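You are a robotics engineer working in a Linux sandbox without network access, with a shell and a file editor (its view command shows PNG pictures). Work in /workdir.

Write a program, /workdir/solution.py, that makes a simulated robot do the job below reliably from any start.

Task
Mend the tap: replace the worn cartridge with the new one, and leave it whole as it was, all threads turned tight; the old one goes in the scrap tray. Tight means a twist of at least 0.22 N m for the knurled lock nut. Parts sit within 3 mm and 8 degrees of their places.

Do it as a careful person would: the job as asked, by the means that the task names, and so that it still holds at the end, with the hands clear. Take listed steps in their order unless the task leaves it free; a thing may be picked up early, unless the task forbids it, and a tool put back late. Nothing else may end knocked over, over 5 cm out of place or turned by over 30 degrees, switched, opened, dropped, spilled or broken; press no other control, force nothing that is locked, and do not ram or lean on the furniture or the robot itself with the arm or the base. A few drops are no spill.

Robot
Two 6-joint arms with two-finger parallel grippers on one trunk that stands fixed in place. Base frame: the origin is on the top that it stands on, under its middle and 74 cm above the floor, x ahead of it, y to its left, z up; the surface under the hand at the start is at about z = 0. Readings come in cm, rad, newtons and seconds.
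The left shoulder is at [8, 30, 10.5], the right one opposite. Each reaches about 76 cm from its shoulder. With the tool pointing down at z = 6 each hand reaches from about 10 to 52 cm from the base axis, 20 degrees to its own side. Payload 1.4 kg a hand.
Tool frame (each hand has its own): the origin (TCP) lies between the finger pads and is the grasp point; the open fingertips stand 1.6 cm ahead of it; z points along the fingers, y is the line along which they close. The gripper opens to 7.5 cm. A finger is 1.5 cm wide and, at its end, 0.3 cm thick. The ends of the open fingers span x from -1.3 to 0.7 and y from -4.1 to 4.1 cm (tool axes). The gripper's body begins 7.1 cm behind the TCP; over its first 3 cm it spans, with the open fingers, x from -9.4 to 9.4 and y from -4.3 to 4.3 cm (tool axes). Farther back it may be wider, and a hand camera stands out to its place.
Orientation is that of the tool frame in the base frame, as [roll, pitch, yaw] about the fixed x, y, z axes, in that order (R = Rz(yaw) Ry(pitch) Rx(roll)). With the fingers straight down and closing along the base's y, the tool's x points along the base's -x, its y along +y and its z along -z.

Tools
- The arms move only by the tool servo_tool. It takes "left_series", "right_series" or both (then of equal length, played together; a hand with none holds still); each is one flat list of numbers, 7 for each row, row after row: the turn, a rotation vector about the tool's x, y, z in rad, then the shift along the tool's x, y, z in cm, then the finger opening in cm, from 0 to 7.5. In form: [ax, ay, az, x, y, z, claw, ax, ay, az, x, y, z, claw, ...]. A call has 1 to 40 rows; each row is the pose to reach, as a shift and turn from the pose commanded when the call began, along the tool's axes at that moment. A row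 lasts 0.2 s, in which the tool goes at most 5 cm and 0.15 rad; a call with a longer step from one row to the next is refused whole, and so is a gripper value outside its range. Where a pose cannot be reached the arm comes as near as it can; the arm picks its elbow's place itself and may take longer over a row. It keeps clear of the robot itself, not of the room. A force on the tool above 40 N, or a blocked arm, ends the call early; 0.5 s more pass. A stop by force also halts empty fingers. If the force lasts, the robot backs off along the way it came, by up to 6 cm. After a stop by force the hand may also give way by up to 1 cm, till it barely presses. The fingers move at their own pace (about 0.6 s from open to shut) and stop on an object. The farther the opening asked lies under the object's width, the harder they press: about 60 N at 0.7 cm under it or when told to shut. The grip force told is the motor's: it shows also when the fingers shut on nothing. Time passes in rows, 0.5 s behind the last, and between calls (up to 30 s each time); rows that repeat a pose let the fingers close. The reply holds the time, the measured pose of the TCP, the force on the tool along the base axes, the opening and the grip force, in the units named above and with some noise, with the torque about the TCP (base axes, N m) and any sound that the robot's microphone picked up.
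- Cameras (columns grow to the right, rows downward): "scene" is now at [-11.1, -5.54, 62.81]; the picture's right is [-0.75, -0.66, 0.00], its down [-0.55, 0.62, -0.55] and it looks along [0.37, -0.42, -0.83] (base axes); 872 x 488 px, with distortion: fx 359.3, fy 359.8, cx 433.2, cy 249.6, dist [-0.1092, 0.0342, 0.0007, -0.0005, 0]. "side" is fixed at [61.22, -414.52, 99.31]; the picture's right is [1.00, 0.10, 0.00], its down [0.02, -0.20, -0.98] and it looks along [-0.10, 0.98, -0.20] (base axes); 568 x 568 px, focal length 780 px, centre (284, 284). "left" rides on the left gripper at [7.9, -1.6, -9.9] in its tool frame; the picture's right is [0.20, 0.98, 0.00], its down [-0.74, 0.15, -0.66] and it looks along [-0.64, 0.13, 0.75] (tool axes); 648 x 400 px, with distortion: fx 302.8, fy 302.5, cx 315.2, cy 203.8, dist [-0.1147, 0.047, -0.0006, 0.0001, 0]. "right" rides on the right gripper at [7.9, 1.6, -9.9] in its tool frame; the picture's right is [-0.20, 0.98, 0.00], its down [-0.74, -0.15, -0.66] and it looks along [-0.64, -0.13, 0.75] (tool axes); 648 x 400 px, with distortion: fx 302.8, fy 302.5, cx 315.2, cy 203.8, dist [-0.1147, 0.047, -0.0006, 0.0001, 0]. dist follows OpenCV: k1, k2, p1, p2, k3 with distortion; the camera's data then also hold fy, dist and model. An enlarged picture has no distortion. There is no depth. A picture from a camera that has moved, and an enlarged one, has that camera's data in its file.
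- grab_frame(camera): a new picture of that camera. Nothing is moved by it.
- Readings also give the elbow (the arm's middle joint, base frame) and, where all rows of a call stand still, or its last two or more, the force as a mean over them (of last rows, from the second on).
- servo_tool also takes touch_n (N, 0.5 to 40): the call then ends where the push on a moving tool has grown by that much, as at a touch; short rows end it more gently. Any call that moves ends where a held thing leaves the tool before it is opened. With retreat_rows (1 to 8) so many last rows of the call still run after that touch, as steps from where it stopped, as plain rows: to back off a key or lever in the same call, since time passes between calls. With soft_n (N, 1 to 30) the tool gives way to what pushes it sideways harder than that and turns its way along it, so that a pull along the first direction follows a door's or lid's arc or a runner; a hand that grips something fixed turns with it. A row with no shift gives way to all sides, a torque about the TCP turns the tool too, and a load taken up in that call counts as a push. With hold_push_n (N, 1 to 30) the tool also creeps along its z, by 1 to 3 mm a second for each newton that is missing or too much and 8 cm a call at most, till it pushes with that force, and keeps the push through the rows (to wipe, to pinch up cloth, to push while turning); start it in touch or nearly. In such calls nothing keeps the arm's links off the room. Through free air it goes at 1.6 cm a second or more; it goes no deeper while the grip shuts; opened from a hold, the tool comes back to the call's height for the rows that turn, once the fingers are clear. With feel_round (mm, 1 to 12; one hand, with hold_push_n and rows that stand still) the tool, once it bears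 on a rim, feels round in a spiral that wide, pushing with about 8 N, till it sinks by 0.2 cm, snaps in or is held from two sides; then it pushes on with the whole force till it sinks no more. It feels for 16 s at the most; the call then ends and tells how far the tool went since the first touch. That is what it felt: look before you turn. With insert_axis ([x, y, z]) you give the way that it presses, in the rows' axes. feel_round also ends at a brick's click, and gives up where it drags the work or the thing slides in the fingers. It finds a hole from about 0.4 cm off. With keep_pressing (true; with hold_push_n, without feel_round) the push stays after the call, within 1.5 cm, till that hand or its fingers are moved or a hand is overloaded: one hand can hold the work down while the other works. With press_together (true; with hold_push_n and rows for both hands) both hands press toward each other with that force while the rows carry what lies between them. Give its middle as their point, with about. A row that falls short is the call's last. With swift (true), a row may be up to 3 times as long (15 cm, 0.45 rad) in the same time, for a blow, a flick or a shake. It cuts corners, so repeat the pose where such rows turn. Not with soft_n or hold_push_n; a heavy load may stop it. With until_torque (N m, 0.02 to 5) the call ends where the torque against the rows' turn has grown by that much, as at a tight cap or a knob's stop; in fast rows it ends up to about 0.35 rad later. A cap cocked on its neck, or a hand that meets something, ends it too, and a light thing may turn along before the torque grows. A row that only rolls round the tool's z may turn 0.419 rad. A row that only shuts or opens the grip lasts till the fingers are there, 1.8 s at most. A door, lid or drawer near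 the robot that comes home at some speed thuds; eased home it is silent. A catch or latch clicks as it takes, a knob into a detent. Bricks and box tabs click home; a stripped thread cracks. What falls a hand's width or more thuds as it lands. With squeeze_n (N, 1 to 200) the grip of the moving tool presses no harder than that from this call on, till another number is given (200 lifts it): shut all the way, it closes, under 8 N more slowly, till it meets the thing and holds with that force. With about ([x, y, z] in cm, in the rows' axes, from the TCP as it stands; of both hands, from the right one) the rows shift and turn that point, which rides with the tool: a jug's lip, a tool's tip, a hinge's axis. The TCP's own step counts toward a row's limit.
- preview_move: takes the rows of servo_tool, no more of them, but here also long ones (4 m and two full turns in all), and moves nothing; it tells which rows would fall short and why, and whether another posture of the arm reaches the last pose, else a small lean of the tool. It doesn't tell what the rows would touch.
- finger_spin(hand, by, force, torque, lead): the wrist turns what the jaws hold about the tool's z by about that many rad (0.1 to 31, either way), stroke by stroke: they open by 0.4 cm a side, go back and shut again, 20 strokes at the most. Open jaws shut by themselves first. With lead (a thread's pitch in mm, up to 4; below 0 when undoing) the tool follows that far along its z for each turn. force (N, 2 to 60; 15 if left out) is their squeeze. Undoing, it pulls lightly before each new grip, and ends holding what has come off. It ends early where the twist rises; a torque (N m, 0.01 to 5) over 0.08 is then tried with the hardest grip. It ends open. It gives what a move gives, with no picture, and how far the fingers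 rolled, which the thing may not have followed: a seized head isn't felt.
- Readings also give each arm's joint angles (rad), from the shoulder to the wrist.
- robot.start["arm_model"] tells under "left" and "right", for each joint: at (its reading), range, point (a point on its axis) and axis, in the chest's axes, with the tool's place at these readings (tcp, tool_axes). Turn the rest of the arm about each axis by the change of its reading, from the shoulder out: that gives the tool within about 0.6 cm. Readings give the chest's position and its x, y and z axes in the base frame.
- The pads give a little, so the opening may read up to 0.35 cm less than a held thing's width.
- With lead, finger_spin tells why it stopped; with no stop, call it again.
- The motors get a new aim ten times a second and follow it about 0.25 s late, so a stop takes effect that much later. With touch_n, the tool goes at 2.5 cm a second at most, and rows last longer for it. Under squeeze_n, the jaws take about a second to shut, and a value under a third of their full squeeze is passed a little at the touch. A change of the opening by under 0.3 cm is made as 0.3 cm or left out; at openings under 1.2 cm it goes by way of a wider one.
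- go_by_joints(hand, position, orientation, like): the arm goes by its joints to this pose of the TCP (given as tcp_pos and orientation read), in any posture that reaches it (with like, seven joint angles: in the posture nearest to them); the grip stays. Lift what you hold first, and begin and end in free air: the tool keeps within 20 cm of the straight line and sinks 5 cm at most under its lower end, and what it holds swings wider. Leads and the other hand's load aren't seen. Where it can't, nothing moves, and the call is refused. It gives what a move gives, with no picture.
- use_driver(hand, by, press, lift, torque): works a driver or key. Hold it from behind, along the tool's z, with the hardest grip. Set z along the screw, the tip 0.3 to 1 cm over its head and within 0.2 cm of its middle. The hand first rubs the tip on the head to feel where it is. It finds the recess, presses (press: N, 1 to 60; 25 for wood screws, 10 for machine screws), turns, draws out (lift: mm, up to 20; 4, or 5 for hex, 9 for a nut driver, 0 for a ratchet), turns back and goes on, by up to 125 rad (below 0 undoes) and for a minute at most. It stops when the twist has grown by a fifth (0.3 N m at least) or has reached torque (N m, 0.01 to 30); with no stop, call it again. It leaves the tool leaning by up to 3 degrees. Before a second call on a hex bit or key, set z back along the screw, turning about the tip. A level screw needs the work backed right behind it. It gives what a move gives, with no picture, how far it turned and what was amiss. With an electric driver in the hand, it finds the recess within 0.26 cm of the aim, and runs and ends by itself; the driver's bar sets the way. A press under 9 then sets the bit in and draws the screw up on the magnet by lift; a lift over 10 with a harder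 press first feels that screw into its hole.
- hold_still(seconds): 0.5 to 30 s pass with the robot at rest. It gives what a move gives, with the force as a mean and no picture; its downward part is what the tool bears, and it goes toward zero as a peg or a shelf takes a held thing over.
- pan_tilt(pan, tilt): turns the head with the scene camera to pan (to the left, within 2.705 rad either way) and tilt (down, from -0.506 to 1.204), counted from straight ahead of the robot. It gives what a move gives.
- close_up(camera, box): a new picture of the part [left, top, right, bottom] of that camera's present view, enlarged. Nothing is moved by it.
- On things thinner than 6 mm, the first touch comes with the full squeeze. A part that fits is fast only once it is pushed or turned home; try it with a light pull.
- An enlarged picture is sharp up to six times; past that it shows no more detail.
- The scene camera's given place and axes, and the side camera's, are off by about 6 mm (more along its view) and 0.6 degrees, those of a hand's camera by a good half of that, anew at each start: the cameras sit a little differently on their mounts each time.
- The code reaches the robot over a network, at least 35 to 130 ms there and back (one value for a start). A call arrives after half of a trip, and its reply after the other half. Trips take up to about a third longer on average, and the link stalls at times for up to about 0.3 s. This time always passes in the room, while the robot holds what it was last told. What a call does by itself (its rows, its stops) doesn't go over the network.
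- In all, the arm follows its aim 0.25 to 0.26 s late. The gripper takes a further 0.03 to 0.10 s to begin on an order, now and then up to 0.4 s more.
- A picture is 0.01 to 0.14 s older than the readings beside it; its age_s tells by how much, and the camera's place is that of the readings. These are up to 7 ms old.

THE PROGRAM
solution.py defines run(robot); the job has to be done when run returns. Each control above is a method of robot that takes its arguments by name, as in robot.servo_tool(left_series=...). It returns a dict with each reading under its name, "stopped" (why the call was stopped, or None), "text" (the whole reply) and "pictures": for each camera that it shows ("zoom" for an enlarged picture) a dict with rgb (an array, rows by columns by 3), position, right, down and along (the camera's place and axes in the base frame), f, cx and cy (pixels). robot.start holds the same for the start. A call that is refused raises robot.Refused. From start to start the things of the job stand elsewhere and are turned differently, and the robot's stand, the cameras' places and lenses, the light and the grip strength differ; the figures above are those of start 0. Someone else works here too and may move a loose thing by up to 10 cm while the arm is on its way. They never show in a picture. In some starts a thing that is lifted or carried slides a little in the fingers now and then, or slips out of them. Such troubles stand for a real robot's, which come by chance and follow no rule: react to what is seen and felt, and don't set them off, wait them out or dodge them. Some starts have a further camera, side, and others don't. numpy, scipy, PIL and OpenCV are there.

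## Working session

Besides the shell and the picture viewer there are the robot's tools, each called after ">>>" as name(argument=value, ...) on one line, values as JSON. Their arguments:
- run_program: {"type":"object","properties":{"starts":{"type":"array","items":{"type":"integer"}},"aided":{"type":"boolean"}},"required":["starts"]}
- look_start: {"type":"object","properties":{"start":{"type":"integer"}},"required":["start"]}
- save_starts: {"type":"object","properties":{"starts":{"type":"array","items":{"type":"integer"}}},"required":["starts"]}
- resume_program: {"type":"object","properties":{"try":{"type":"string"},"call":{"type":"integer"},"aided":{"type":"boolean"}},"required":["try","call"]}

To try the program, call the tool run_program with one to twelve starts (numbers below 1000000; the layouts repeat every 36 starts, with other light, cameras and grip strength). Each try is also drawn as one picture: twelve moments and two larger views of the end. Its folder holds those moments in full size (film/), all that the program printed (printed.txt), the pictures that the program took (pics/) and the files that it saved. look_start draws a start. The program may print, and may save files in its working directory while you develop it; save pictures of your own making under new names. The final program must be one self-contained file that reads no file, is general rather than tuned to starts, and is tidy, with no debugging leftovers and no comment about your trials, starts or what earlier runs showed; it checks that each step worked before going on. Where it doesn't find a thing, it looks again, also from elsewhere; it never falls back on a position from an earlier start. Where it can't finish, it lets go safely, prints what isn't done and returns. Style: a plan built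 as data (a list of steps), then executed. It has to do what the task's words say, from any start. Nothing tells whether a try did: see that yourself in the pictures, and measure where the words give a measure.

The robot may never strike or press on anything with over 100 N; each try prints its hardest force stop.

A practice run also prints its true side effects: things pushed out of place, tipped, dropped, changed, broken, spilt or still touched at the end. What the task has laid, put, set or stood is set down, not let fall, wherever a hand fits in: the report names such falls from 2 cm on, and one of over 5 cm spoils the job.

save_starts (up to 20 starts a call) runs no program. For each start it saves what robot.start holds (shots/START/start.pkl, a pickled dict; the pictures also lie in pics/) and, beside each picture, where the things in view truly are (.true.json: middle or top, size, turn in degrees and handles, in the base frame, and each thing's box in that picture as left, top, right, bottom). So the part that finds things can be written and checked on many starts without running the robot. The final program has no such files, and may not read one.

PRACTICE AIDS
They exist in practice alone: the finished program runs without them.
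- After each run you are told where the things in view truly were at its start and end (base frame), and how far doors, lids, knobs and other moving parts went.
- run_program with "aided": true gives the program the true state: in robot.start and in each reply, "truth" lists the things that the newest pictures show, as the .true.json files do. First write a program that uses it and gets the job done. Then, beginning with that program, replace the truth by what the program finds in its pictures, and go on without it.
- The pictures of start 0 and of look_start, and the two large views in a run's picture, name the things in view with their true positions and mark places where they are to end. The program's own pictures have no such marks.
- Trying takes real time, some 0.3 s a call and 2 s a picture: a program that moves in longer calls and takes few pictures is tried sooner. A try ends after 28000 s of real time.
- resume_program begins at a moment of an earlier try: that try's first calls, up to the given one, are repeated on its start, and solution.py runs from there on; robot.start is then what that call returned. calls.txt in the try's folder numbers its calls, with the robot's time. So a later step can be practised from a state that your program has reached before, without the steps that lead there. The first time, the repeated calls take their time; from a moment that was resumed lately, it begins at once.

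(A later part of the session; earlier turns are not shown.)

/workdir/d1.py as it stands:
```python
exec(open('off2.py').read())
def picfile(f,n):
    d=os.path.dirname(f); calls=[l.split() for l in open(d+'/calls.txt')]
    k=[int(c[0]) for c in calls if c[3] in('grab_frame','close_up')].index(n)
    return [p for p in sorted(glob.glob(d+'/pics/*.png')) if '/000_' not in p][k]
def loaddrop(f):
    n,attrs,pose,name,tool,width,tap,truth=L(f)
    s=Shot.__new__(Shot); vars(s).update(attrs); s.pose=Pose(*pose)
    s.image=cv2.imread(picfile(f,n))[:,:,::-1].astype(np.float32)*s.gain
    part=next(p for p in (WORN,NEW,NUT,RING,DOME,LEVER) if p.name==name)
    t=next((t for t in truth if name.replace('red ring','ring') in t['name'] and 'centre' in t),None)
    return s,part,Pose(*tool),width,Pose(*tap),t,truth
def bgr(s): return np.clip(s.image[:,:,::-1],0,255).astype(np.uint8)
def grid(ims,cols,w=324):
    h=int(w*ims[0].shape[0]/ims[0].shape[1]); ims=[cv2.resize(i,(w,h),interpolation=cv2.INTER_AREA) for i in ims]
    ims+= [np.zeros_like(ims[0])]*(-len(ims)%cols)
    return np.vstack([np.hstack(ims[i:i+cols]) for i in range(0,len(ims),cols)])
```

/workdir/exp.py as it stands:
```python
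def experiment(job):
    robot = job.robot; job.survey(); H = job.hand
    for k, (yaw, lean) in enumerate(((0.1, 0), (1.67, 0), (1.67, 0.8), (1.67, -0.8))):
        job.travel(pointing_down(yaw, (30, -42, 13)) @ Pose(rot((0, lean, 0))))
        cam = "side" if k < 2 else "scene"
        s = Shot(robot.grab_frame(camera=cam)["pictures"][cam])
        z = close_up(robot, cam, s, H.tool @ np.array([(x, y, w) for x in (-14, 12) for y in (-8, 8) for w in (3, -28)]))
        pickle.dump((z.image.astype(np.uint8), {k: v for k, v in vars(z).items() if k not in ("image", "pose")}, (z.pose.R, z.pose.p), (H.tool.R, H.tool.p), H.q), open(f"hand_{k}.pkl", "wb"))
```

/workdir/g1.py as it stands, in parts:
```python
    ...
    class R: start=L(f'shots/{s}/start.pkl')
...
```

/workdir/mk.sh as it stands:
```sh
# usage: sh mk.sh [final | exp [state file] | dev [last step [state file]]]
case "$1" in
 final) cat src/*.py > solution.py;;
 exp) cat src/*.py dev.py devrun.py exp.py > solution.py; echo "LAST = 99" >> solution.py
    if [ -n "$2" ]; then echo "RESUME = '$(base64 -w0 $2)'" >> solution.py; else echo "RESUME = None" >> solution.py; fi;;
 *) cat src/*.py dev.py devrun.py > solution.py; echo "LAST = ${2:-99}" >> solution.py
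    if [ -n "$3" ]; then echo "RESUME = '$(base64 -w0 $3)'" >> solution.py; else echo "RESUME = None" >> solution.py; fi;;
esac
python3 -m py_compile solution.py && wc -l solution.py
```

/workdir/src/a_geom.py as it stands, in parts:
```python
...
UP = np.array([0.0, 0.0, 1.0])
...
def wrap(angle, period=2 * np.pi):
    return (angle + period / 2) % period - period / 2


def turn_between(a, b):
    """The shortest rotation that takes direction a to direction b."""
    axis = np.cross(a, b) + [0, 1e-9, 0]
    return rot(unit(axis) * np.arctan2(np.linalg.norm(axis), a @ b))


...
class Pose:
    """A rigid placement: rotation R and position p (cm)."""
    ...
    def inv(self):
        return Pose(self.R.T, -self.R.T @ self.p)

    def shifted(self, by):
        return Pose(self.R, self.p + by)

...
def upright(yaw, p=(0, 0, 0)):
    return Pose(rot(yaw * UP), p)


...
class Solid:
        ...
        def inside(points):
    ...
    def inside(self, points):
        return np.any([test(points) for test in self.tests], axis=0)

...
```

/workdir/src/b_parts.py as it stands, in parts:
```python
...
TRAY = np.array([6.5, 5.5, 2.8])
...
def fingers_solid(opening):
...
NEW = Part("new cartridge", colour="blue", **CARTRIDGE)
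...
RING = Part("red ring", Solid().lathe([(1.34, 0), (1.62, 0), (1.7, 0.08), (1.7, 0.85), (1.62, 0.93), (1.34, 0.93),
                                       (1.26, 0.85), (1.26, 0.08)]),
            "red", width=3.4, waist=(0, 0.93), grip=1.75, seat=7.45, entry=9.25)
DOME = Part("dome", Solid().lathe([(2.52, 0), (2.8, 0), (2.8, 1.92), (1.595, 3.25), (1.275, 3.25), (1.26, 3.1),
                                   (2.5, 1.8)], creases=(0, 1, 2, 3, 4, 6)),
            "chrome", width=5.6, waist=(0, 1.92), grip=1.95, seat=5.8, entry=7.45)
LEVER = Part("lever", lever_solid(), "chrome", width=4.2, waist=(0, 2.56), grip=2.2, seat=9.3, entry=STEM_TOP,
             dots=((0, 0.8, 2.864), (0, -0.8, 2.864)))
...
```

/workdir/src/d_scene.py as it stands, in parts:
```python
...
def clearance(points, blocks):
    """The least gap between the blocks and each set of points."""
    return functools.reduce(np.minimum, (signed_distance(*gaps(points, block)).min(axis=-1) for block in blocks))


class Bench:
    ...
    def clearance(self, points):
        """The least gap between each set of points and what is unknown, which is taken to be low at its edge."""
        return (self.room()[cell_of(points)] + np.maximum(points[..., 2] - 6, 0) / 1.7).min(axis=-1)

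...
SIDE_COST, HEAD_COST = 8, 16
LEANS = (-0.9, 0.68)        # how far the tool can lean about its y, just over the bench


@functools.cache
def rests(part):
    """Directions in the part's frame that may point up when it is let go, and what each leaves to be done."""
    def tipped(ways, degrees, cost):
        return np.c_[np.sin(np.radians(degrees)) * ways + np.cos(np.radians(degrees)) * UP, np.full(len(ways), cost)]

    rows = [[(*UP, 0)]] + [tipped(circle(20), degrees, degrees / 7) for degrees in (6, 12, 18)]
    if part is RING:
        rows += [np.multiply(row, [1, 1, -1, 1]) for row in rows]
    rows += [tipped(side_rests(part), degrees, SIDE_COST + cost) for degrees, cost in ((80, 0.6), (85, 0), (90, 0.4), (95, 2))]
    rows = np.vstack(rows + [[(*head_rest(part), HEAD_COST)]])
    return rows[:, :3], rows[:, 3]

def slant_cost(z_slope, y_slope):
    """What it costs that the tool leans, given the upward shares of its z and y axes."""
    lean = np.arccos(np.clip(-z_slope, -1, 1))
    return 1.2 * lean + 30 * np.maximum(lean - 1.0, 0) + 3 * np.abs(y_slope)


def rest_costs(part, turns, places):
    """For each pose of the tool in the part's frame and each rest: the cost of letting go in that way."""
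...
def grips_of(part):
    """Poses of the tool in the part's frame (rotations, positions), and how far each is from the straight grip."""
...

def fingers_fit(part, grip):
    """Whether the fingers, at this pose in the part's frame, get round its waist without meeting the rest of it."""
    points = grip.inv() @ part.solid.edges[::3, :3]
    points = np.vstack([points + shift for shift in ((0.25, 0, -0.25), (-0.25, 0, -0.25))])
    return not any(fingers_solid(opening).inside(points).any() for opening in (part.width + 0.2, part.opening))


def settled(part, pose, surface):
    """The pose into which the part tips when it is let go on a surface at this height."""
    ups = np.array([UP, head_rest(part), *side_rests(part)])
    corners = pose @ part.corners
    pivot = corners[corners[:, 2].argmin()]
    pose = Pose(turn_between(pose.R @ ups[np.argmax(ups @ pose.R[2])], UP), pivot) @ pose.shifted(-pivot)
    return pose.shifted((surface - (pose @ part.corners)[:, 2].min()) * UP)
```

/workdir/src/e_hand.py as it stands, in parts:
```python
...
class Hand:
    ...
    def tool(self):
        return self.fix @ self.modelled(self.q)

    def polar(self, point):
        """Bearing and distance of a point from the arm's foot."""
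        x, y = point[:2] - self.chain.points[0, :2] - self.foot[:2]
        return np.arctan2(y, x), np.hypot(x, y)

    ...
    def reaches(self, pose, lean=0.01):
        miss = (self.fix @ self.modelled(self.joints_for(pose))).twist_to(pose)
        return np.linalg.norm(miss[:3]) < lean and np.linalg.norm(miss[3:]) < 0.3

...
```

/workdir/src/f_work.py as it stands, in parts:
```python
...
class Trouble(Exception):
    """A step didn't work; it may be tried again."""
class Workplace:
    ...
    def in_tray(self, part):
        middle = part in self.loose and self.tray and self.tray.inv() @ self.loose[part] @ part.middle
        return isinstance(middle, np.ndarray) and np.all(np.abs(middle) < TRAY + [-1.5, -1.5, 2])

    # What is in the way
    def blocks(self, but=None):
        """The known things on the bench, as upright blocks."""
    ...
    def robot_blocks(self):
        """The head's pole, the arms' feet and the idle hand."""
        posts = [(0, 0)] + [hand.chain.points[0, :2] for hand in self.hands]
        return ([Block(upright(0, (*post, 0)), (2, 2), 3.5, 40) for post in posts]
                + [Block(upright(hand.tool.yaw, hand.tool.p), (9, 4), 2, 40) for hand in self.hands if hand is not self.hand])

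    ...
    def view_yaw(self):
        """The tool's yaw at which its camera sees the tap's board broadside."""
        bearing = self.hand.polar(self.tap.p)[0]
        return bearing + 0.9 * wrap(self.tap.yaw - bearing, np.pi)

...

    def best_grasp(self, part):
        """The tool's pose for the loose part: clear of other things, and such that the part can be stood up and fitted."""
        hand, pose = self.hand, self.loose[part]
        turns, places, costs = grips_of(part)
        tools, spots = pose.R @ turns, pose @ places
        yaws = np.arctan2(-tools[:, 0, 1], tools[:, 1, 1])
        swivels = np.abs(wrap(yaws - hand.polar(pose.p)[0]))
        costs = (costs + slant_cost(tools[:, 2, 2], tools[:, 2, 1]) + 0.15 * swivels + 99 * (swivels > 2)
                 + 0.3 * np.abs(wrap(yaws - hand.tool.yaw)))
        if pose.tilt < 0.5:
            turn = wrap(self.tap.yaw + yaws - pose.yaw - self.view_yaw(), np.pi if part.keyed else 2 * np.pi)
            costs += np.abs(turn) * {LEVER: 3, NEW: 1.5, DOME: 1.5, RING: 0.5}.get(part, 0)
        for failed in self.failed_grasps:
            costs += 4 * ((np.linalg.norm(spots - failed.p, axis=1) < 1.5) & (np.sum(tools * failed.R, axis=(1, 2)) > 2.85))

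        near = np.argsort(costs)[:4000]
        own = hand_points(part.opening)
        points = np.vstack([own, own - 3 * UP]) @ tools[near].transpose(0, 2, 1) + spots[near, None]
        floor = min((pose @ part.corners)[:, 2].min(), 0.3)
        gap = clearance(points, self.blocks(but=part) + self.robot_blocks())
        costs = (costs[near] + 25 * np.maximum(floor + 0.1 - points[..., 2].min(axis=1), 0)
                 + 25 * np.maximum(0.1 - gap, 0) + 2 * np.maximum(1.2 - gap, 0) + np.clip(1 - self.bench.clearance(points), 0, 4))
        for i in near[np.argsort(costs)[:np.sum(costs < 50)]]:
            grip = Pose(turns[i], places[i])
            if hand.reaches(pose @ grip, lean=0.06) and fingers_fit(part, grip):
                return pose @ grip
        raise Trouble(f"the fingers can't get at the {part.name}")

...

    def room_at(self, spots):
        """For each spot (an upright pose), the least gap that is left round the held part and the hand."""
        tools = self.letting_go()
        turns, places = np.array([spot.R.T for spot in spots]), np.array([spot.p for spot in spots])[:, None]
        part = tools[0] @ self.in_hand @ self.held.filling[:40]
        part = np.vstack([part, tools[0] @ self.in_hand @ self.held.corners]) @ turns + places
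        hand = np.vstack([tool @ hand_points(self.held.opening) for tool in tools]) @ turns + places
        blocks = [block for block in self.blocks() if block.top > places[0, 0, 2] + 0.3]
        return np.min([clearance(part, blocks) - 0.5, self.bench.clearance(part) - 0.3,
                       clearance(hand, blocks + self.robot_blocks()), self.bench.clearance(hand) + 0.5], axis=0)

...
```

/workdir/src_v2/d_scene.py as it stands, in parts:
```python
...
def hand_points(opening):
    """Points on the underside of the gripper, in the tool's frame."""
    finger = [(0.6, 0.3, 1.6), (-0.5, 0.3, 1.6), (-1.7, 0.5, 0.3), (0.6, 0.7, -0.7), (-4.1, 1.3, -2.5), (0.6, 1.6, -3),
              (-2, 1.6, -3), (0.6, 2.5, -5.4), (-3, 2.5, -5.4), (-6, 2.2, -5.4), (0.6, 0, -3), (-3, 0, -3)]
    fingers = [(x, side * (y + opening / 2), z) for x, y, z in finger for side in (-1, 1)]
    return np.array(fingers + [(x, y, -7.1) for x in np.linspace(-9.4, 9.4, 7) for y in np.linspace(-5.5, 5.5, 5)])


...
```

```bash
cd /workdir; python3 - <<'E'
p='src/d_scene.py'; s=open(p).read()
s=s.replace('''LEANS = (-0.9, 0.68)        # how far the tool can lean about its y, just over the bench
''','')
a=s.index('def fingers_fit'); b=s.index('def settled')
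s=s[:a]+'''@functools.cache
def fitting_grip(part, index):
    """This one of the part's grips, or None if the fingers would meet the rest of the part on their way round its waist."""
    turns, places, _ = grips_of(part)
    grip = Pose(turns[index], places[index])
    points = grip.inv() @ part.solid.edges[::3, :3]
    points = np.vstack([points + shift for shift in ((0.25, 0, -0.25), (-0.25, 0, -0.25))])
    if not any(fingers_solid(opening).inside(points).any() for opening in (part.width + 0.2, part.opening)):
        return grip


'''+s[b:]
open(p,'w').write(s)

p='src/f_work.py'; s=open(p).read()
a=s.index('    def best_grasp'); b=s.index('    def room_at')
s=s[:a]+'''    def grasps(self, part, pose, yaw):
        """The tool's rotations, positions and yaws for all grips of the part at pose, and their costs on a bare bench.

        A grip is cheap if it is near the yaw, leans little, and lets the part be stood up and fitted."""
        turns, places, costs = grips_of(part)
        turns, places = pose.R @ turns, pose @ places
        yaws = np.arctan2(-turns[:, 0, 1], turns[:, 1, 1])
        lowest = (turns[:, 2] @ hand_points(part.opening).T).min(axis=1) + places[:, 2]
        costs = (costs + slant_cost(turns[:, 2, 2], turns[:, 2, 1]) + 0.3 * np.abs(wrap(yaws - yaw))
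                 + 25 * np.maximum(min((pose @ part.corners)[:, 2].min(), 0.3) + 0.1 - lowest, 0))
        if pose.tilt < 0.5:
            turn = wrap(self.tap.yaw + yaws - pose.yaw - self.view_yaw(), np.pi if part.keyed else 2 * np.pi)
            costs += np.abs(turn) * {LEVER: 3, NEW: 1.5, DOME: 1.5, RING: 0.5}.get(part, 0)
        return turns, places, yaws, costs

    def best_grasp(self, part):
        """The tool's pose for the loose part: a cheap grip that is clear of other things and hasn't just failed."""
        hand, pose = self.hand, self.loose[part]
        turns, places, yaws, costs = self.grasps(part, pose, hand.tool.yaw)
        swivels = np.abs(wrap(yaws - hand.polar(pose.p)[0]))
        costs += 0.15 * swivels + 99 * (swivels > 2)
        for failed in self.failed_grasps:
            costs += 4 * ((np.linalg.norm(places - failed.p, axis=1) < 1.5) & (np.sum(turns * failed.R, axis=(1, 2)) > 2.85))
        near, own = np.argsort(costs)[:3000], hand_points(part.opening)
        points = np.vstack([own, own - 3 * UP]) @ turns[near].transpose(0, 2, 1) + places[near, None]
        gap = clearance(points, self.blocks(but=part) + self.robot_blocks())
        costs = (costs[near] + 25 * np.maximum(0.1 - gap, 0) + 2 * np.maximum(1.2 - gap, 0)
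                 + np.clip(1 - self.bench.clearance(points), 0, 4))
        for grip in filter(None, (fitting_grip(part, i) for i in near[np.argsort(costs)[:np.sum(costs < 50)]])):
            if hand.reaches(pose @ grip, lean=0.06):
                return pose @ grip
        raise Trouble(f"the fingers can't get at the {part.name}")

    # Choosing where to let go

    def letting_go(self):
        """The tool's poses for laying the held part on the origin and for taking it up from there."""
        part, grip = self.held, self.in_hand.inv()
        pose = Pose(turn_between(rests(part)[0][rest_costs(part, grip.R[None], grip.p[None]).argmin()], UP))
        pose = upright(-(pose @ grip).yaw) @ pose
        pose = pose.shifted(-np.r_[(pose @ part.pinch)[:2], (pose @ part.corners)[:, 2].min()])
        lying = settled(part, pose, 0)
        regrip = next(filter(None, (fitting_grip(part, i) for i in np.argsort(self.grasps(part, lying, 0)[3]))))
        return pose @ grip, lying @ regrip

'''+s[b:]
s=s.replace('''        middle = part in self.loose and self.tray and self.tray.inv() @ self.loose[part] @ part.middle
        return isinstance(middle, np.ndarray) and np.all(np.abs(middle) < TRAY + [-1.5, -1.5, 2])
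''','''        return part in self.loose and np.all(np.abs(self.tray.inv() @ self.loose[part] @ part.middle) < TRAY + [-1.5, -1.5, 2])
''')
open(p,'w').write(s)
E
sed -i "s/for n,ks in (.*) for k in ks/for n,ks in (('NEW',['side']),('NUT',['head']),('DOME',['head']),('LEVER',['head','side','up'])) for k in ks/" g1.py
OMP_NUM_THREADS=1 OPENBLAS_NUM_THREADS=1 timeout 560 python3 g1.py 2>&1 | cut -c1-330
```

```text
ok  NEW side 0.0 (33, -16) n1: pick[  0. -38.] sw-0.5 z0.8 gap1.2 > put[-0. 52.] tilt0 z0.2 1s | straight
ok  NEW side 1.5 (33, -16) n1: pick[ 12. -38.] sw1.0 z0.3 gap1.4 > put[-0. 52.] tilt0 z0.2 1s | straight
ok  NEW side 3.0 (33, -16) n1: pick[ 0. 34.] sw-0.6 z0.2 gap3.6 > put[  0. -56.] tilt0 z2.5 1s | straight
ok  NEW side 4.6 (33, -16) n1: pick[ 0. 34.] sw1.0 z0.2 gap1.0 > put[  0. -56.] tilt0 z2.5 1s | straight
ok  NUT head 0.0 (33, -16) n2: pick[  0. -48.] sw-0.1 z0.3 gap0.5 > put[ 0. 37.] tilt95 z0.6 1s | pick[ -6. -54.] sw1.2 z0.3 gap4.5 > put[ 1. 30.] tilt6 z0.3 1s | straight
ok  DOME head 0.0 (33, -16) n2: pick[  0. -52.] sw0.0 z1.4 gap0.8 > put[ 0. 38.] tilt90 z0.6 2s | pick[  0. -46.] sw-0.6 z1.9 gap1.5 > put[ 1. 32.] tilt12 z0.3 1s | straight
ok  LEVER head 0.0 (33, -16) n2: pick[ 5. 35.] sw0.9 z0.7 gap1.3 > put[ -4. -54.] tilt90 z0.1 1s | pick[-19. -42.] sw-1.6 z0.1 gap1.4 > put[ 2. 30.] tilt18 z0.1 1s | straight
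ok  LEVER head 1.5 (33, -16) n2: pick[-5. 31.] sw-0.4 z1.1 gap3.7 > put[ -1. -53.] tilt95 z0.5 1s | pick[ 19. -42.] sw1.6 z0.1 gap1.4 > put[-2. 30.] tilt18 z0.1 1s | straight
ok  LEVER head 3.0 (33, -16) n2: pick[-5. 31.] sw1.0 z1.1 gap1.3 > put[ -1. -53.] tilt95 z0.5 1s | pick[ 19. -42.] sw1.6 z0.1 gap1.4 > put[-2. 30.] tilt18 z0.1 1s | straight
ok  LEVER head 4.6 (33, -16) n2: pick[ 4. 37.] sw-1.1 z0.3 gap2.7 > put[-21. -49.] tilt90 z0.1 5s | pick[-18. -46.] sw1.6 z0.1 gap19.1 > put[ 2. 26.] tilt18 z0.1 1s | straight
ok  LEVER side 0.0 (33, -16) n1: pick[-19. -42.] sw1.2 z0.1 gap0.6 > put[ 2. 30.] tilt18 z0.1 1s | straight
ok  LEVER side 1.5 (33, -16) n3: pick[  1. -22.] sw-0.4 z1.1 gap2.1 > put[  1. -27.] tilt85 z1.2 1s | pick[-1.  2.] sw-1.6 z1.3 gap1.8 > put[-1.  7.] tilt85 z1.4 1s | pick[-18. -46.] sw-0.3 z0.1 gap1.8 > put[ 2. 26.] tilt18 z0.1 1s | straight
ok  LEVER side 3.0 (33, -16) n3: pick[  1. -22.] sw1.1 z1.1 gap1.0 > put[  1. -27.] tilt85 z1.2 1s | pick[-1.  2.] sw-1.6 z1.3 gap1.8 > put[-1.  7.] tilt85 z1.4 1s | pick[-18. -46.] sw-0.3 z0.1 gap1.8 > put[ 2. 26.] tilt18 z0.1 1s | straight
ok  LEVER side 4.6 (33, -16) n1: pick[-19. -42.] sw-0.5 z0.1 gap1.1 > put[ 2. 30.] tilt18 z0.1 1s | straight
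ok  LEVER up 0.0 (33, -16) n0: straight
ok  LEVER up 1.5 (33, -16) n0: straight
ok  LEVER up 3.0 (33, -16) n1: pick[ -0. -12.] sw2.0 z0.5 gap1.4 > put[  0. -12.] tilt0 z0.5 1s | straight
ok  LEVER up 4.6 (33, -16) n0: straight
```

```bash
cd /workdir; sh mk.sh dev
```

```text
2178 solution.py
```

>>> run_program(starts=[0,2,6,7,8,9,13,14,15,17,18,19], aided=true)

```text
start 0: the program ran to its end; ended at 630 s after 409 calls; force stops 0; side effects: none; picture: runs/023_start0/film.png
truly, at the start (base frame, cm): new cartridge middle [33.4, -18.2, 3.8], turned 48.0 degrees; chrome dome cover middle [23.5, -10.0, 7.5], turned -90.0 degrees; tap lever middle [19.9, -10.0, 11.3], turned -90.0 degrees; scrap tray top [28.3, -34.1, 0.4], turned -109.0 degrees; scrap tray middle [28.3, -34.1, 1.4], turned -109.0 degrees; shower head carton middle [50.0, 42.0, 4.0], turned -99.0 degrees; cartridge carton middle [58.0, -41.0, 4.8], turned -99.0 degrees; leaflet middle [53.1, 3.1, 13.3], turned -79.0 degrees; shower hose carton middle [52.0, -62.0, 3.0], turned -99.0 degrees
truly, at the end (base frame, cm): new cartridge middle [23.5, -10.0, 7.4], turned 91.0 degrees; chrome dome cover middle [23.5, -10.0, 7.5], turned -94.0 degrees; tap lever middle [19.9, -10.0, 11.3], turned -90.0 degrees; worn cartridge middle [28.4, -34.5, 4.2], turned -107.0 degrees; scrap tray top [28.3, -34.1, 0.4], turned -109.0 degrees; shower head carton middle [50.0, 42.0, 4.0], turned -99.0 degrees; scrap tray middle [28.3, -34.1, 1.4], turned -109.0 degrees; leaflet middle [53.1, 3.1, 13.3], turned -79.0 degrees; shower hose carton middle [52.0, -62.0, 3.0], turned -99.0 degrees; cartridge carton middle [58.0, -41.0, 4.8], turned -99.0 degrees

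start 2: the program ran to its end; ended at 538 s after 349 calls; force stops 0; side effects: none; picture: runs/023_start2/film.png
truly, at the start (base frame, cm): new cartridge middle [34.8, -18.6, 3.8], turned -72.0 degrees; chrome dome cover middle [23.5, -10.0, 7.5], turned -90.0 degrees; tap lever middle [19.9, -10.0, 11.3], turned -90.0 degrees; scrap tray top [21.0, -41.4, 0.4], turned -63.0 degrees; shower head carton middle [50.0, 42.0, 4.0], turned -99.0 degrees; cartridge carton middle [58.0, -41.0, 4.8], turned -99.0 degrees; scrap tray middle [21.0, -41.4, 1.4], turned -63.0 degrees; leaflet middle [56.6, -0.8, 13.3], turned -85.0 degrees; shower hose carton middle [52.0, -62.0, 3.0], turned -99.0 degrees
truly, at the end (base frame, cm): new cartridge middle [23.5, -10.0, 7.4], turned -90.0 degrees; chrome dome cover middle [23.5, -10.0, 7.5], turned -85.0 degrees; tap lever middle [19.9, -9.9, 11.3], turned -91.0 degrees; worn cartridge middle [21.1, -41.5, 4.2], turned -99.0 degrees; scrap tray top [20.9, -41.4, 0.4], turned -63.0 degrees; scrap tray middle [20.9, -41.4, 1.4], turned -63.0 degrees; shower head carton middle [50.0, 42.0, 4.0], turned -99.0 degrees; leaflet middle [56.6, -0.8, 13.3], turned -85.0 degrees; shower hose carton middle [52.0, -62.0, 3.0], turned -99.0 degrees; cartridge carton middle [58.0, -41.0, 4.8], turned -99.0 degrees

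start 6: the program ran to its end; ended at 562 s after 348 calls; force stops 0; side effects: none; picture: runs/023_start6/film.png
truly, at the start (base frame, cm): new cartridge middle [34.7, -16.3, 3.8], turned -139.0 degrees; chrome dome cover middle [23.5, -10.0, 7.5], turned -90.0 degrees; tap lever middle [19.9, -10.0, 11.3], turned -90.0 degrees; scrap tray top [39.3, -38.8, 0.4], turned -100.0 degrees; scrap tray middle [39.3, -38.8, 1.4], turned -100.0 degrees; shower head carton middle [50.0, 42.0, 4.0], turned -99.0 degrees; cartridge carton middle [58.0, -41.0, 4.8], turned -99.0 degrees; leaflet middle [58.5, -4.2, 13.3], turned -78.0 degrees; shower hose carton middle [52.0, -62.0, 3.0], turned -99.0 degrees
truly, at the end (base frame, cm): chrome dome cover middle [23.5, -10.0, 7.5], turned -95.0 degrees; tap lever middle [19.9, -9.9, 11.3], turned -91.0 degrees; worn cartridge middle [39.7, -39.3, 4.2], turned -112.0 degrees; scrap tray top [39.3, -38.8, 0.4], turned -100.0 degrees; shower head carton middle [50.0, 42.0, 4.0], turned -99.0 degrees; scrap tray middle [39.3, -38.8, 1.4], turned -100.0 degrees; shower hose carton middle [52.0, -62.0, 3.0], turned -99.0 degrees; cartridge carton middle [58.0, -41.0, 4.8], turned -99.0 degrees; leaflet middle [58.5, -4.2, 13.3], turned -78.0 degrees

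start 7: the program ran to its end; ended at 537 s after 330 calls; force stops 0; side effects: none; picture: runs/023_start7/film.png
truly, at the start (base frame, cm): new cartridge middle [33.3, -19.9, 3.8], turned -124.0 degrees; chrome dome cover middle [23.5, -20.0, 7.5], turned -90.0 degrees; tap lever middle [19.9, -20.0, 11.3], turned -90.0 degrees; scrap tray top [19.4, -43.9, 0.4], turned 83.0 degrees; shower head carton middle [50.0, 32.0, 4.0], turned -99.0 degrees; leaflet middle [59.8, -11.7, 13.3], turned -93.0 degrees; scrap tray middle [19.4, -43.9, 1.4], turned 83.0 degrees; cartridge carton middle [58.0, -51.0, 4.8], turned -99.0 degrees
truly, at the end (base frame, cm): new cartridge middle [23.5, -20.0, 7.4], turned -90.0 degrees; chrome dome cover middle [23.5, -20.0, 7.5], turned -87.0 degrees; tap lever middle [19.9, -20.0, 11.3], turned -90.0 degrees; worn cartridge middle [19.3, -44.1, 4.2], turned -143.0 degrees; scrap tray top [19.4, -43.9, 0.4], turned 83.0 degrees; shower head carton middle [50.0, 32.0, 4.0], turned -99.0 degrees; scrap tray middle [19.4, -43.9, 1.4], turned 83.0 degrees; cartridge carton middle [58.0, -51.0, 4.8], turned -99.0 degrees; shower hose carton middle [52.0, -72.0, 3.0], turned -99.0 degrees

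start 8: the program ran to its end; ended at 549 s after 363 calls; force stops 0; side effects: none; picture: runs/023_start8/film.png
truly, at the start (base frame, cm): new cartridge middle [34.9, -24.4, 3.8], turned 130.0 degrees; chrome dome cover middle [23.5, -20.0, 7.5], turned -90.0 degrees; tap lever middle [19.9, -20.0, 11.3], turned -90.0 degrees; scrap tray top [14.6, -53.4, 0.4], turned -53.0 degrees; shower head carton middle [50.0, 32.0, 4.0], turned -99.0 degrees; leaflet middle [58.2, -7.4, 13.3], turned -101.0 degrees; cartridge carton middle [58.0, -51.0, 4.8], turned -99.0 degrees; scrap tray middle [14.6, -53.4, 1.4], turned -53.0 degrees
truly, at the end (base frame, cm): new cartridge middle [23.5, -20.0, 7.4], turned 90.0 degrees; chrome dome cover middle [23.5, -20.0, 7.5], turned -85.0 degrees; tap lever middle [19.9, -20.0, 11.3], turned -90.0 degrees; worn cartridge middle [14.5, -53.5, 4.2], turned 178.0 degrees; scrap tray top [14.6, -53.4, 0.4], turned -53.0 degrees; shower head carton middle [50.0, 32.0, 4.0], turned -99.0 degrees; scrap tray middle [14.6, -53.4, 1.4], turned -53.0 degrees; cartridge carton middle [58.0, -51.0, 4.8], turned -99.0 degrees; leaflet middle [58.2, -7.4, 13.3], turned -101.0 degrees; shower hose carton middle [52.0, -72.0, 3.0], turned -99.0 degrees
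trouble: press on the lever the lever doesn't sit right

start 9: the program ran to its end; ended at 517 s after 336 calls; force stops 0; side effects: none; picture: runs/023_start9/film.png
truly, at the start (base frame, cm): new cartridge middle [34.5, -34.0, 3.8], turned -8.0 degrees; chrome dome cover middle [23.5, -10.0, 7.5], turned -90.0 degrees; tap lever middle [19.9, -10.0, 11.3], turned -90.0 degrees; scrap tray top [23.4, -34.6, 0.4], turned -96.0 degrees; shower head carton middle [50.0, 42.0, 4.0], turned -99.0 degrees; scrap tray middle [23.4, -34.6, 1.4], turned -96.0 degrees; cartridge carton middle [58.0, -41.0, 4.8], turned -99.0 degrees; leaflet middle [52.9, -6.9, 13.3], turned -82.0 degrees; shower hose carton middle [52.0, -62.0, 3.0], turned -99.0 degrees
truly, at the end (base frame, cm): chrome dome cover middle [23.5, -10.0, 7.5], turned -91.0 degrees; tap lever middle [19.9, -10.0, 11.3], turned -90.0 degrees; worn cartridge middle [23.6, -34.8, 4.2], turned -146.0 degrees; scrap tray top [23.4, -34.6, 0.4], turned -96.0 degrees; shower head carton middle [50.0, 42.0, 4.0], turned -99.0 degrees; scrap tray middle [23.4, -34.6, 1.4], turned -96.0 degrees; shower hose carton middle [52.0, -62.0, 3.0], turned -99.0 degrees; cartridge carton middle [58.0, -41.0, 4.8], turned -99.0 degrees; leaflet middle [52.9, -6.9, 13.3], turned -82.0 degrees

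start 13: the program ran to its end; ended at 570 s after 351 calls; force stops 0; side effects: none; picture: runs/023_start13/film.png
truly, at the start (base frame, cm): new cartridge middle [14.2, -0.7, 3.8], turned -174.0 degrees; chrome dome cover middle [23.5, -10.0, 7.5], turned -90.0 degrees; tap lever middle [19.9, -10.0, 11.3], turned -90.0 degrees; scrap tray top [25.8, -33.0, 0.4], turned -67.0 degrees; shower head carton middle [50.0, 42.0, 4.0], turned -99.0 degrees; leaflet middle [53.5, -9.7, 13.3], turned -105.0 degrees; scrap tray middle [25.8, -33.0, 1.4], turned -67.0 degrees; cartridge carton middle [58.0, -41.0, 4.8], turned -99.0 degrees; shower hose carton middle [52.0, -62.0, 3.0], turned -99.0 degrees
truly, at the end (base frame, cm): new cartridge middle [23.5, -10.1, 7.4], turned 90.0 degrees; chrome dome cover middle [23.5, -10.0, 7.5], turned -95.0 degrees; tap lever middle [19.9, -9.9, 11.3], turned -91.0 degrees; worn cartridge middle [26.0, -32.7, 4.2], turned -72.0 degrees; scrap tray top [25.8, -33.0, 0.4], turned -67.0 degrees; shower head carton middle [50.0, 42.0, 4.0], turned -99.0 degrees; scrap tray middle [25.8, -33.0, 1.4], turned -67.0 degrees; shower hose carton middle [52.0, -62.0, 3.0], turned -99.0 degrees; cartridge carton middle [58.0, -41.0, 4.8], turned -99.0 degrees; leaflet middle [53.5, -9.7, 13.3], turned -105.0 degrees

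start 14: the program ran to its end; ended at 577 s after 382 calls; force stops 0; side effects: none; picture: runs/023_start14/film.png
truly, at the start (base frame, cm): new cartridge middle [32.4, -35.0, 3.8], turned -119.0 degrees; chrome dome cover middle [23.5, -20.0, 7.5], turned -90.0 degrees; tap lever middle [19.9, -20.0, 11.3], turned -90.0 degrees; scrap tray top [18.2, -46.7, 0.4], turned -116.0 degrees; shower head carton middle [50.0, 32.0, 4.0], turned -99.0 degrees; leaflet middle [62.6, -21.2, 13.3], turned -91.0 degrees; cartridge carton middle [58.0, -51.0, 4.8], turned -99.0 degrees; scrap tray middle [18.2, -46.7, 1.4], turned -116.0 degrees
truly, at the end (base frame, cm): new cartridge middle [23.5, -20.0, 7.4], turned -90.0 degrees; chrome dome cover middle [23.5, -20.0, 7.5], turned -92.0 degrees; tap lever middle [19.9, -20.0, 11.3], turned -90.0 degrees; worn cartridge middle [18.3, -47.3, 4.2], turned -147.0 degrees; scrap tray top [18.2, -46.7, 0.4], turned -116.0 degrees; shower head carton middle [50.0, 32.0, 4.0], turned -99.0 degrees; scrap tray middle [18.2, -46.7, 1.4], turned -116.0 degrees; cartridge carton middle [58.0, -51.0, 4.8], turned -99.0 degrees; shower hose carton middle [52.0, -72.0, 3.0], turned -99.0 degrees; leaflet middle [62.6, -21.2, 13.3], turned -91.0 degrees

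start 15: the program ran to its end; ended at 631 s after 442 calls; force stops 0; side effects: none; picture: runs/023_start15/film.png
truly, at the start (base frame, cm): new cartridge middle [12.9, -16.2, 3.8], turned -177.0 degrees; chrome dome cover middle [23.5, -10.0, 7.5], turned -90.0 degrees; tap lever middle [19.9, -10.0, 11.3], turned -90.0 degrees; scrap tray top [40.7, -38.9, 0.4], turned -111.0 degrees; scrap tray middle [40.7, -38.9, 1.4], turned -111.0 degrees; shower head carton middle [50.0, 42.0, 4.0], turned -99.0 degrees; cartridge carton middle [58.0, -41.0, 4.8], turned -99.0 degrees; leaflet middle [52.6, -7.4, 13.3], turned -91.0 degrees; shower hose carton middle [52.0, -62.0, 3.0], turned -99.0 degrees
truly, at the end (base frame, cm): new cartridge middle [23.5, -10.0, 7.4], turned 90.0 degrees; chrome dome cover middle [23.5, -10.0, 7.5], turned -98.0 degrees; tap lever middle [19.9, -10.0, 11.3], turned -90.0 degrees; worn cartridge middle [40.5, -39.2, 4.2], turned -113.0 degrees; scrap tray top [40.7, -38.9, 0.4], turned -111.0 degrees; shower head carton middle [50.0, 42.0, 4.0], turned -99.0 degrees; scrap tray middle [40.7, -38.9, 1.4], turned -111.0 degrees; shower hose carton middle [52.0, -62.0, 3.0], turned -99.0 degrees; cartridge carton middle [58.0, -41.0, 4.8], turned -99.0 degrees; leaflet middle [52.6, -7.4, 13.3], turned -91.0 degrees
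trouble: press on the lever the lever doesn't go on

start 17: the program ran to its end; ended at 531 s after 343 calls; force stops 0; side effects: none; picture: runs/023_start17/film.png
truly, at the start (base frame, cm): new cartridge middle [33.8, -41.1, 3.8], turned -117.0 degrees; chrome dome cover middle [23.5, -20.0, 7.5], turned -90.0 degrees; tap lever middle [19.9, -20.0, 11.3], turned -90.0 degrees; scrap tray top [16.9, -47.0, 0.4], turned -111.0 degrees; shower head carton middle [50.0, 32.0, 4.0], turned -99.0 degrees; leaflet middle [59.6, -12.9, 13.3], turned -94.0 degrees; cartridge carton middle [58.0, -51.0, 4.8], turned -99.0 degrees; scrap tray middle [16.9, -47.0, 1.4], turned -111.0 degrees
truly, at the end (base frame, cm): new cartridge middle [23.5, -20.0, 7.4], turned -89.0 degrees; chrome dome cover middle [23.5, -20.0, 7.5], turned -87.0 degrees; tap lever middle [19.9, -20.0, 11.3], turned -90.0 degrees; worn cartridge middle [16.9, -47.1, 4.2], turned -154.0 degrees; scrap tray top [16.9, -47.0, 0.4], turned -111.0 degrees; shower head carton middle [50.0, 32.0, 4.0], turned -99.0 degrees; scrap tray middle [16.9, -47.0, 1.4], turned -111.0 degrees; cartridge carton middle [58.0, -51.0, 4.8], turned -99.0 degrees; shower hose carton middle [52.0, -72.0, 3.0], turned -99.0 degrees

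start 18: the program ran to its end; ended at 619 s after 407 calls; force stops 0; side effects: none; picture: runs/023_start18/film.png
truly, at the start (base frame, cm): new cartridge middle [29.1, 13.3, 3.8], turned 166.0 degrees; chrome dome cover middle [13.5, 10.0, 7.5], turned -90.0 degrees; tap lever middle [9.9, 10.0, 11.3], turned -90.0 degrees; scrap tray top [15.4, -11.9, 0.4], turned -109.0 degrees; cartridge carton middle [48.0, -21.0, 4.8], turned -99.0 degrees; shower hose carton middle [42.0, -42.0, 3.0], turned -99.0 degrees; leaflet middle [52.2, 8.9, 13.3], turned -89.0 degrees; scrap tray middle [15.4, -11.9, 1.4], turned -109.0 degrees; shower head carton middle [40.0, 62.0, 4.0], turned -99.0 degrees
truly, at the end (base frame, cm): new cartridge middle [13.5, 10.0, 7.4], turned -91.0 degrees; chrome dome cover middle [13.5, 10.0, 7.5], turned -89.0 degrees; tap lever middle [9.9, 9.9, 11.3], turned -89.0 degrees; worn cartridge middle [15.9, -11.8, 4.2], turned -115.0 degrees; scrap tray top [15.4, -11.9, 0.4], turned -109.0 degrees; cartridge carton middle [48.0, -21.0, 4.8], turned -99.0 degrees; shower hose carton middle [42.0, -42.0, 3.0], turned -99.0 degrees; shower head carton middle [40.0, 62.0, 4.0], turned -99.0 degrees; scrap tray middle [15.4, -11.9, 1.4], turned -109.0 degrees; leaflet middle [52.2, 8.9, 13.3], turned -89.0 degrees

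start 19: the program ran to its end; ended at 658 s after 430 calls; force stops 0; side effects: none; picture: runs/023_start19/film.png
truly, at the start (base frame, cm): new cartridge middle [11.8, -13.6, 3.8], turned 75.0 degrees; chrome dome cover middle [23.5, -10.0, 7.5], turned -90.0 degrees; tap lever middle [19.9, -10.0, 11.3], turned -90.0 degrees; scrap tray top [27.2, -43.4, 0.4], turned -121.0 degrees; shower head carton middle [50.0, 42.0, 4.0], turned -99.0 degrees; scrap tray middle [27.2, -43.4, 1.4], turned -121.0 degrees; cartridge carton middle [58.0, -41.0, 4.8], turned -99.0 degrees; leaflet middle [50.0, 1.8, 13.3], turned -101.0 degrees; shower hose carton middle [52.0, -62.0, 3.0], turned -99.0 degrees
truly, at the end (base frame, cm): new cartridge middle [23.5, -10.1, 7.4], turned 89.0 degrees; chrome dome cover middle [23.5, -10.0, 7.5], turned -104.0 degrees; tap lever middle [19.9, -9.9, 11.3], turned -91.0 degrees; worn cartridge middle [27.5, -43.8, 4.2], turned -129.0 degrees; scrap tray top [27.2, -43.4, 0.4], turned -121.0 degrees; scrap tray middle [27.2, -43.4, 1.4], turned -121.0 degrees; shower head carton middle [50.0, 42.0, 4.0], turned -99.0 degrees; leaflet middle [50.0, 1.8, 13.3], turned -101.0 degrees; shower hose carton middle [52.0, -62.0, 3.0], turned -99.0 degrees; cartridge carton middle [58.0, -41.0, 4.8], turned -99.0 degrees
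```

```bash
cd /workdir; cp -r src src_v3; for s in 0 2 6 7 8 9 13 14 15 17 18 19; do echo "-- $s $(grep '^==' runs/023_start$s/log.txt | awk '{print $(NF-2)}' | tr '\n' ' ') real $(grep '^==' runs/023_start$s/log.txt | tail -1 | awk '{print $NF}')"; grep -E "TROUBLE|ERROR|MOVED|left the|sightings|bear_out" runs/023_start$s/log.txt | grep -v "MOVED.*lock nut \[..\..,.*7\.[0-9]\]" | cut -c1-200 | head -12; done
```

```text
-- 0 0 12 21 32 41 52 61 72 110 122 131 141 168 267 303 336 408  real 1306
-- 2 0 12 21 32 41 52 61 72 110 122 131 141 168 243 275 312 348  real 1062
226 t393 n11 [ 0.9  -2.26  7.51] yaw-1.20 tilt [ 3.5 -6.2] F [ 2.5 -2.6  5.1] Tz -0.05 w 2.97 5.4 {'until_torque': 0.25} row 11 : the held thing left the tool; the commanded pose is now the measured o
-- 6 0 12 21 32 41 52 61 72 110 121 130 141 168 246 278 315 347  real 1092
-- 7 0 12 21 32 41 52 61 72 110 122 131 141 168 236 268 301 329  real 1039
-- 8 0 12 21 32 41 52 61 72 110 122 131 141 172 242 274 307 335 362  real 1079
!! TROUBLE the lever doesn't sit right
-- 9 0 12 21 32 41 52 61 72 110 121 130 140 167 238 270 307 335  real 1072
-- 13 0 13 22 33 42 53 62 73 111 122 131 141 168 244 276 309 350  real 1086
-- 14 0 12 21 32 41 52 61 72 110 121 130 140 167 240 276 317 381  real 1170
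-- 15 0 12 21 32 41 52 61 72 110 121 130 140 197 273 305 338 409 441  real 1257
!! TROUBLE the lever doesn't go on
-- 17 0 12 21 32 41 52 61 72 110 121 130 140 171 245 277 310 342  real 1117
-- 18 0 12 21 32 41 52 61 72 113 124 133 178 205 286 318 351 406  real 1269
-- 19 0 12 21 32 41 52 61 72 110 121 130 140 171 252 284 355 429  real 1319
   MOVED#53 tap lever [26.0, -28.3, 1.9] -> [18.4, -26.4, 1.9] -87.0 0
   sightings#362 lever around [ 24.54 -27.38   0.  ] reach 14 cpu 4.3 TRUE [18.4, -26.4, 1.9] yaw -87.0 tilt 0
   sightings#365 lever around [ 23.3  -19.38   5.1 ] reach 3.5 cpu 1.0 TRUE [18.4, -26.4, 1.9] yaw -87.0 tilt 0
   bear_out True [ 20.46 -16.54   6.21] [-4.05 -9.22  9.16] yaw -86.1 tilt 95.4 TRUE [18.4, -26.4, 1.9] yaw -87.0 tilt 0
   sightings#373 lever around [ 20.46 -16.54   0.  ] reach 14 cpu 8.9 TRUE [18.4, -26.4, 1.9] yaw -87.0 tilt 0
   sightings#380 lever around [ 21.74 -16.82   7.68] reach 3.5 cpu 1.9 TRUE [18.4, -26.4, 1.9] yaw -87.0 tilt 0
   sightings#383 lever around [ 21.74 -16.82   7.68] reach 3.5 cpu 1.2 TRUE [18.4, -26.4, 1.9] yaw -87.0 tilt 0
   bear_out False TRUE [18.4, -26.4, 1.9] yaw -87.0 tilt 0
   sightings#387 lever around [ 22.64 -12.86   2.91] reach 3.5 cpu 2.8 TRUE [18.4, -26.4, 1.9] yaw -87.0 tilt 0
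   sightings#391 lever around [ 22.64 -12.86   2.91] reach 3.5 cpu 2.6 TRUE [18.4, -26.4, 1.9] yaw -87.0 tilt 0
   bear_out False TRUE [18.4, -26.4, 1.9] yaw -87.0 tilt 0
   sightings#394 lever around [ 20.46 -16.54   0.  ] reach 14 cpu 8.2 TRUE [18.4, -26.4, 1.9] yaw -87.0 tilt 0
```

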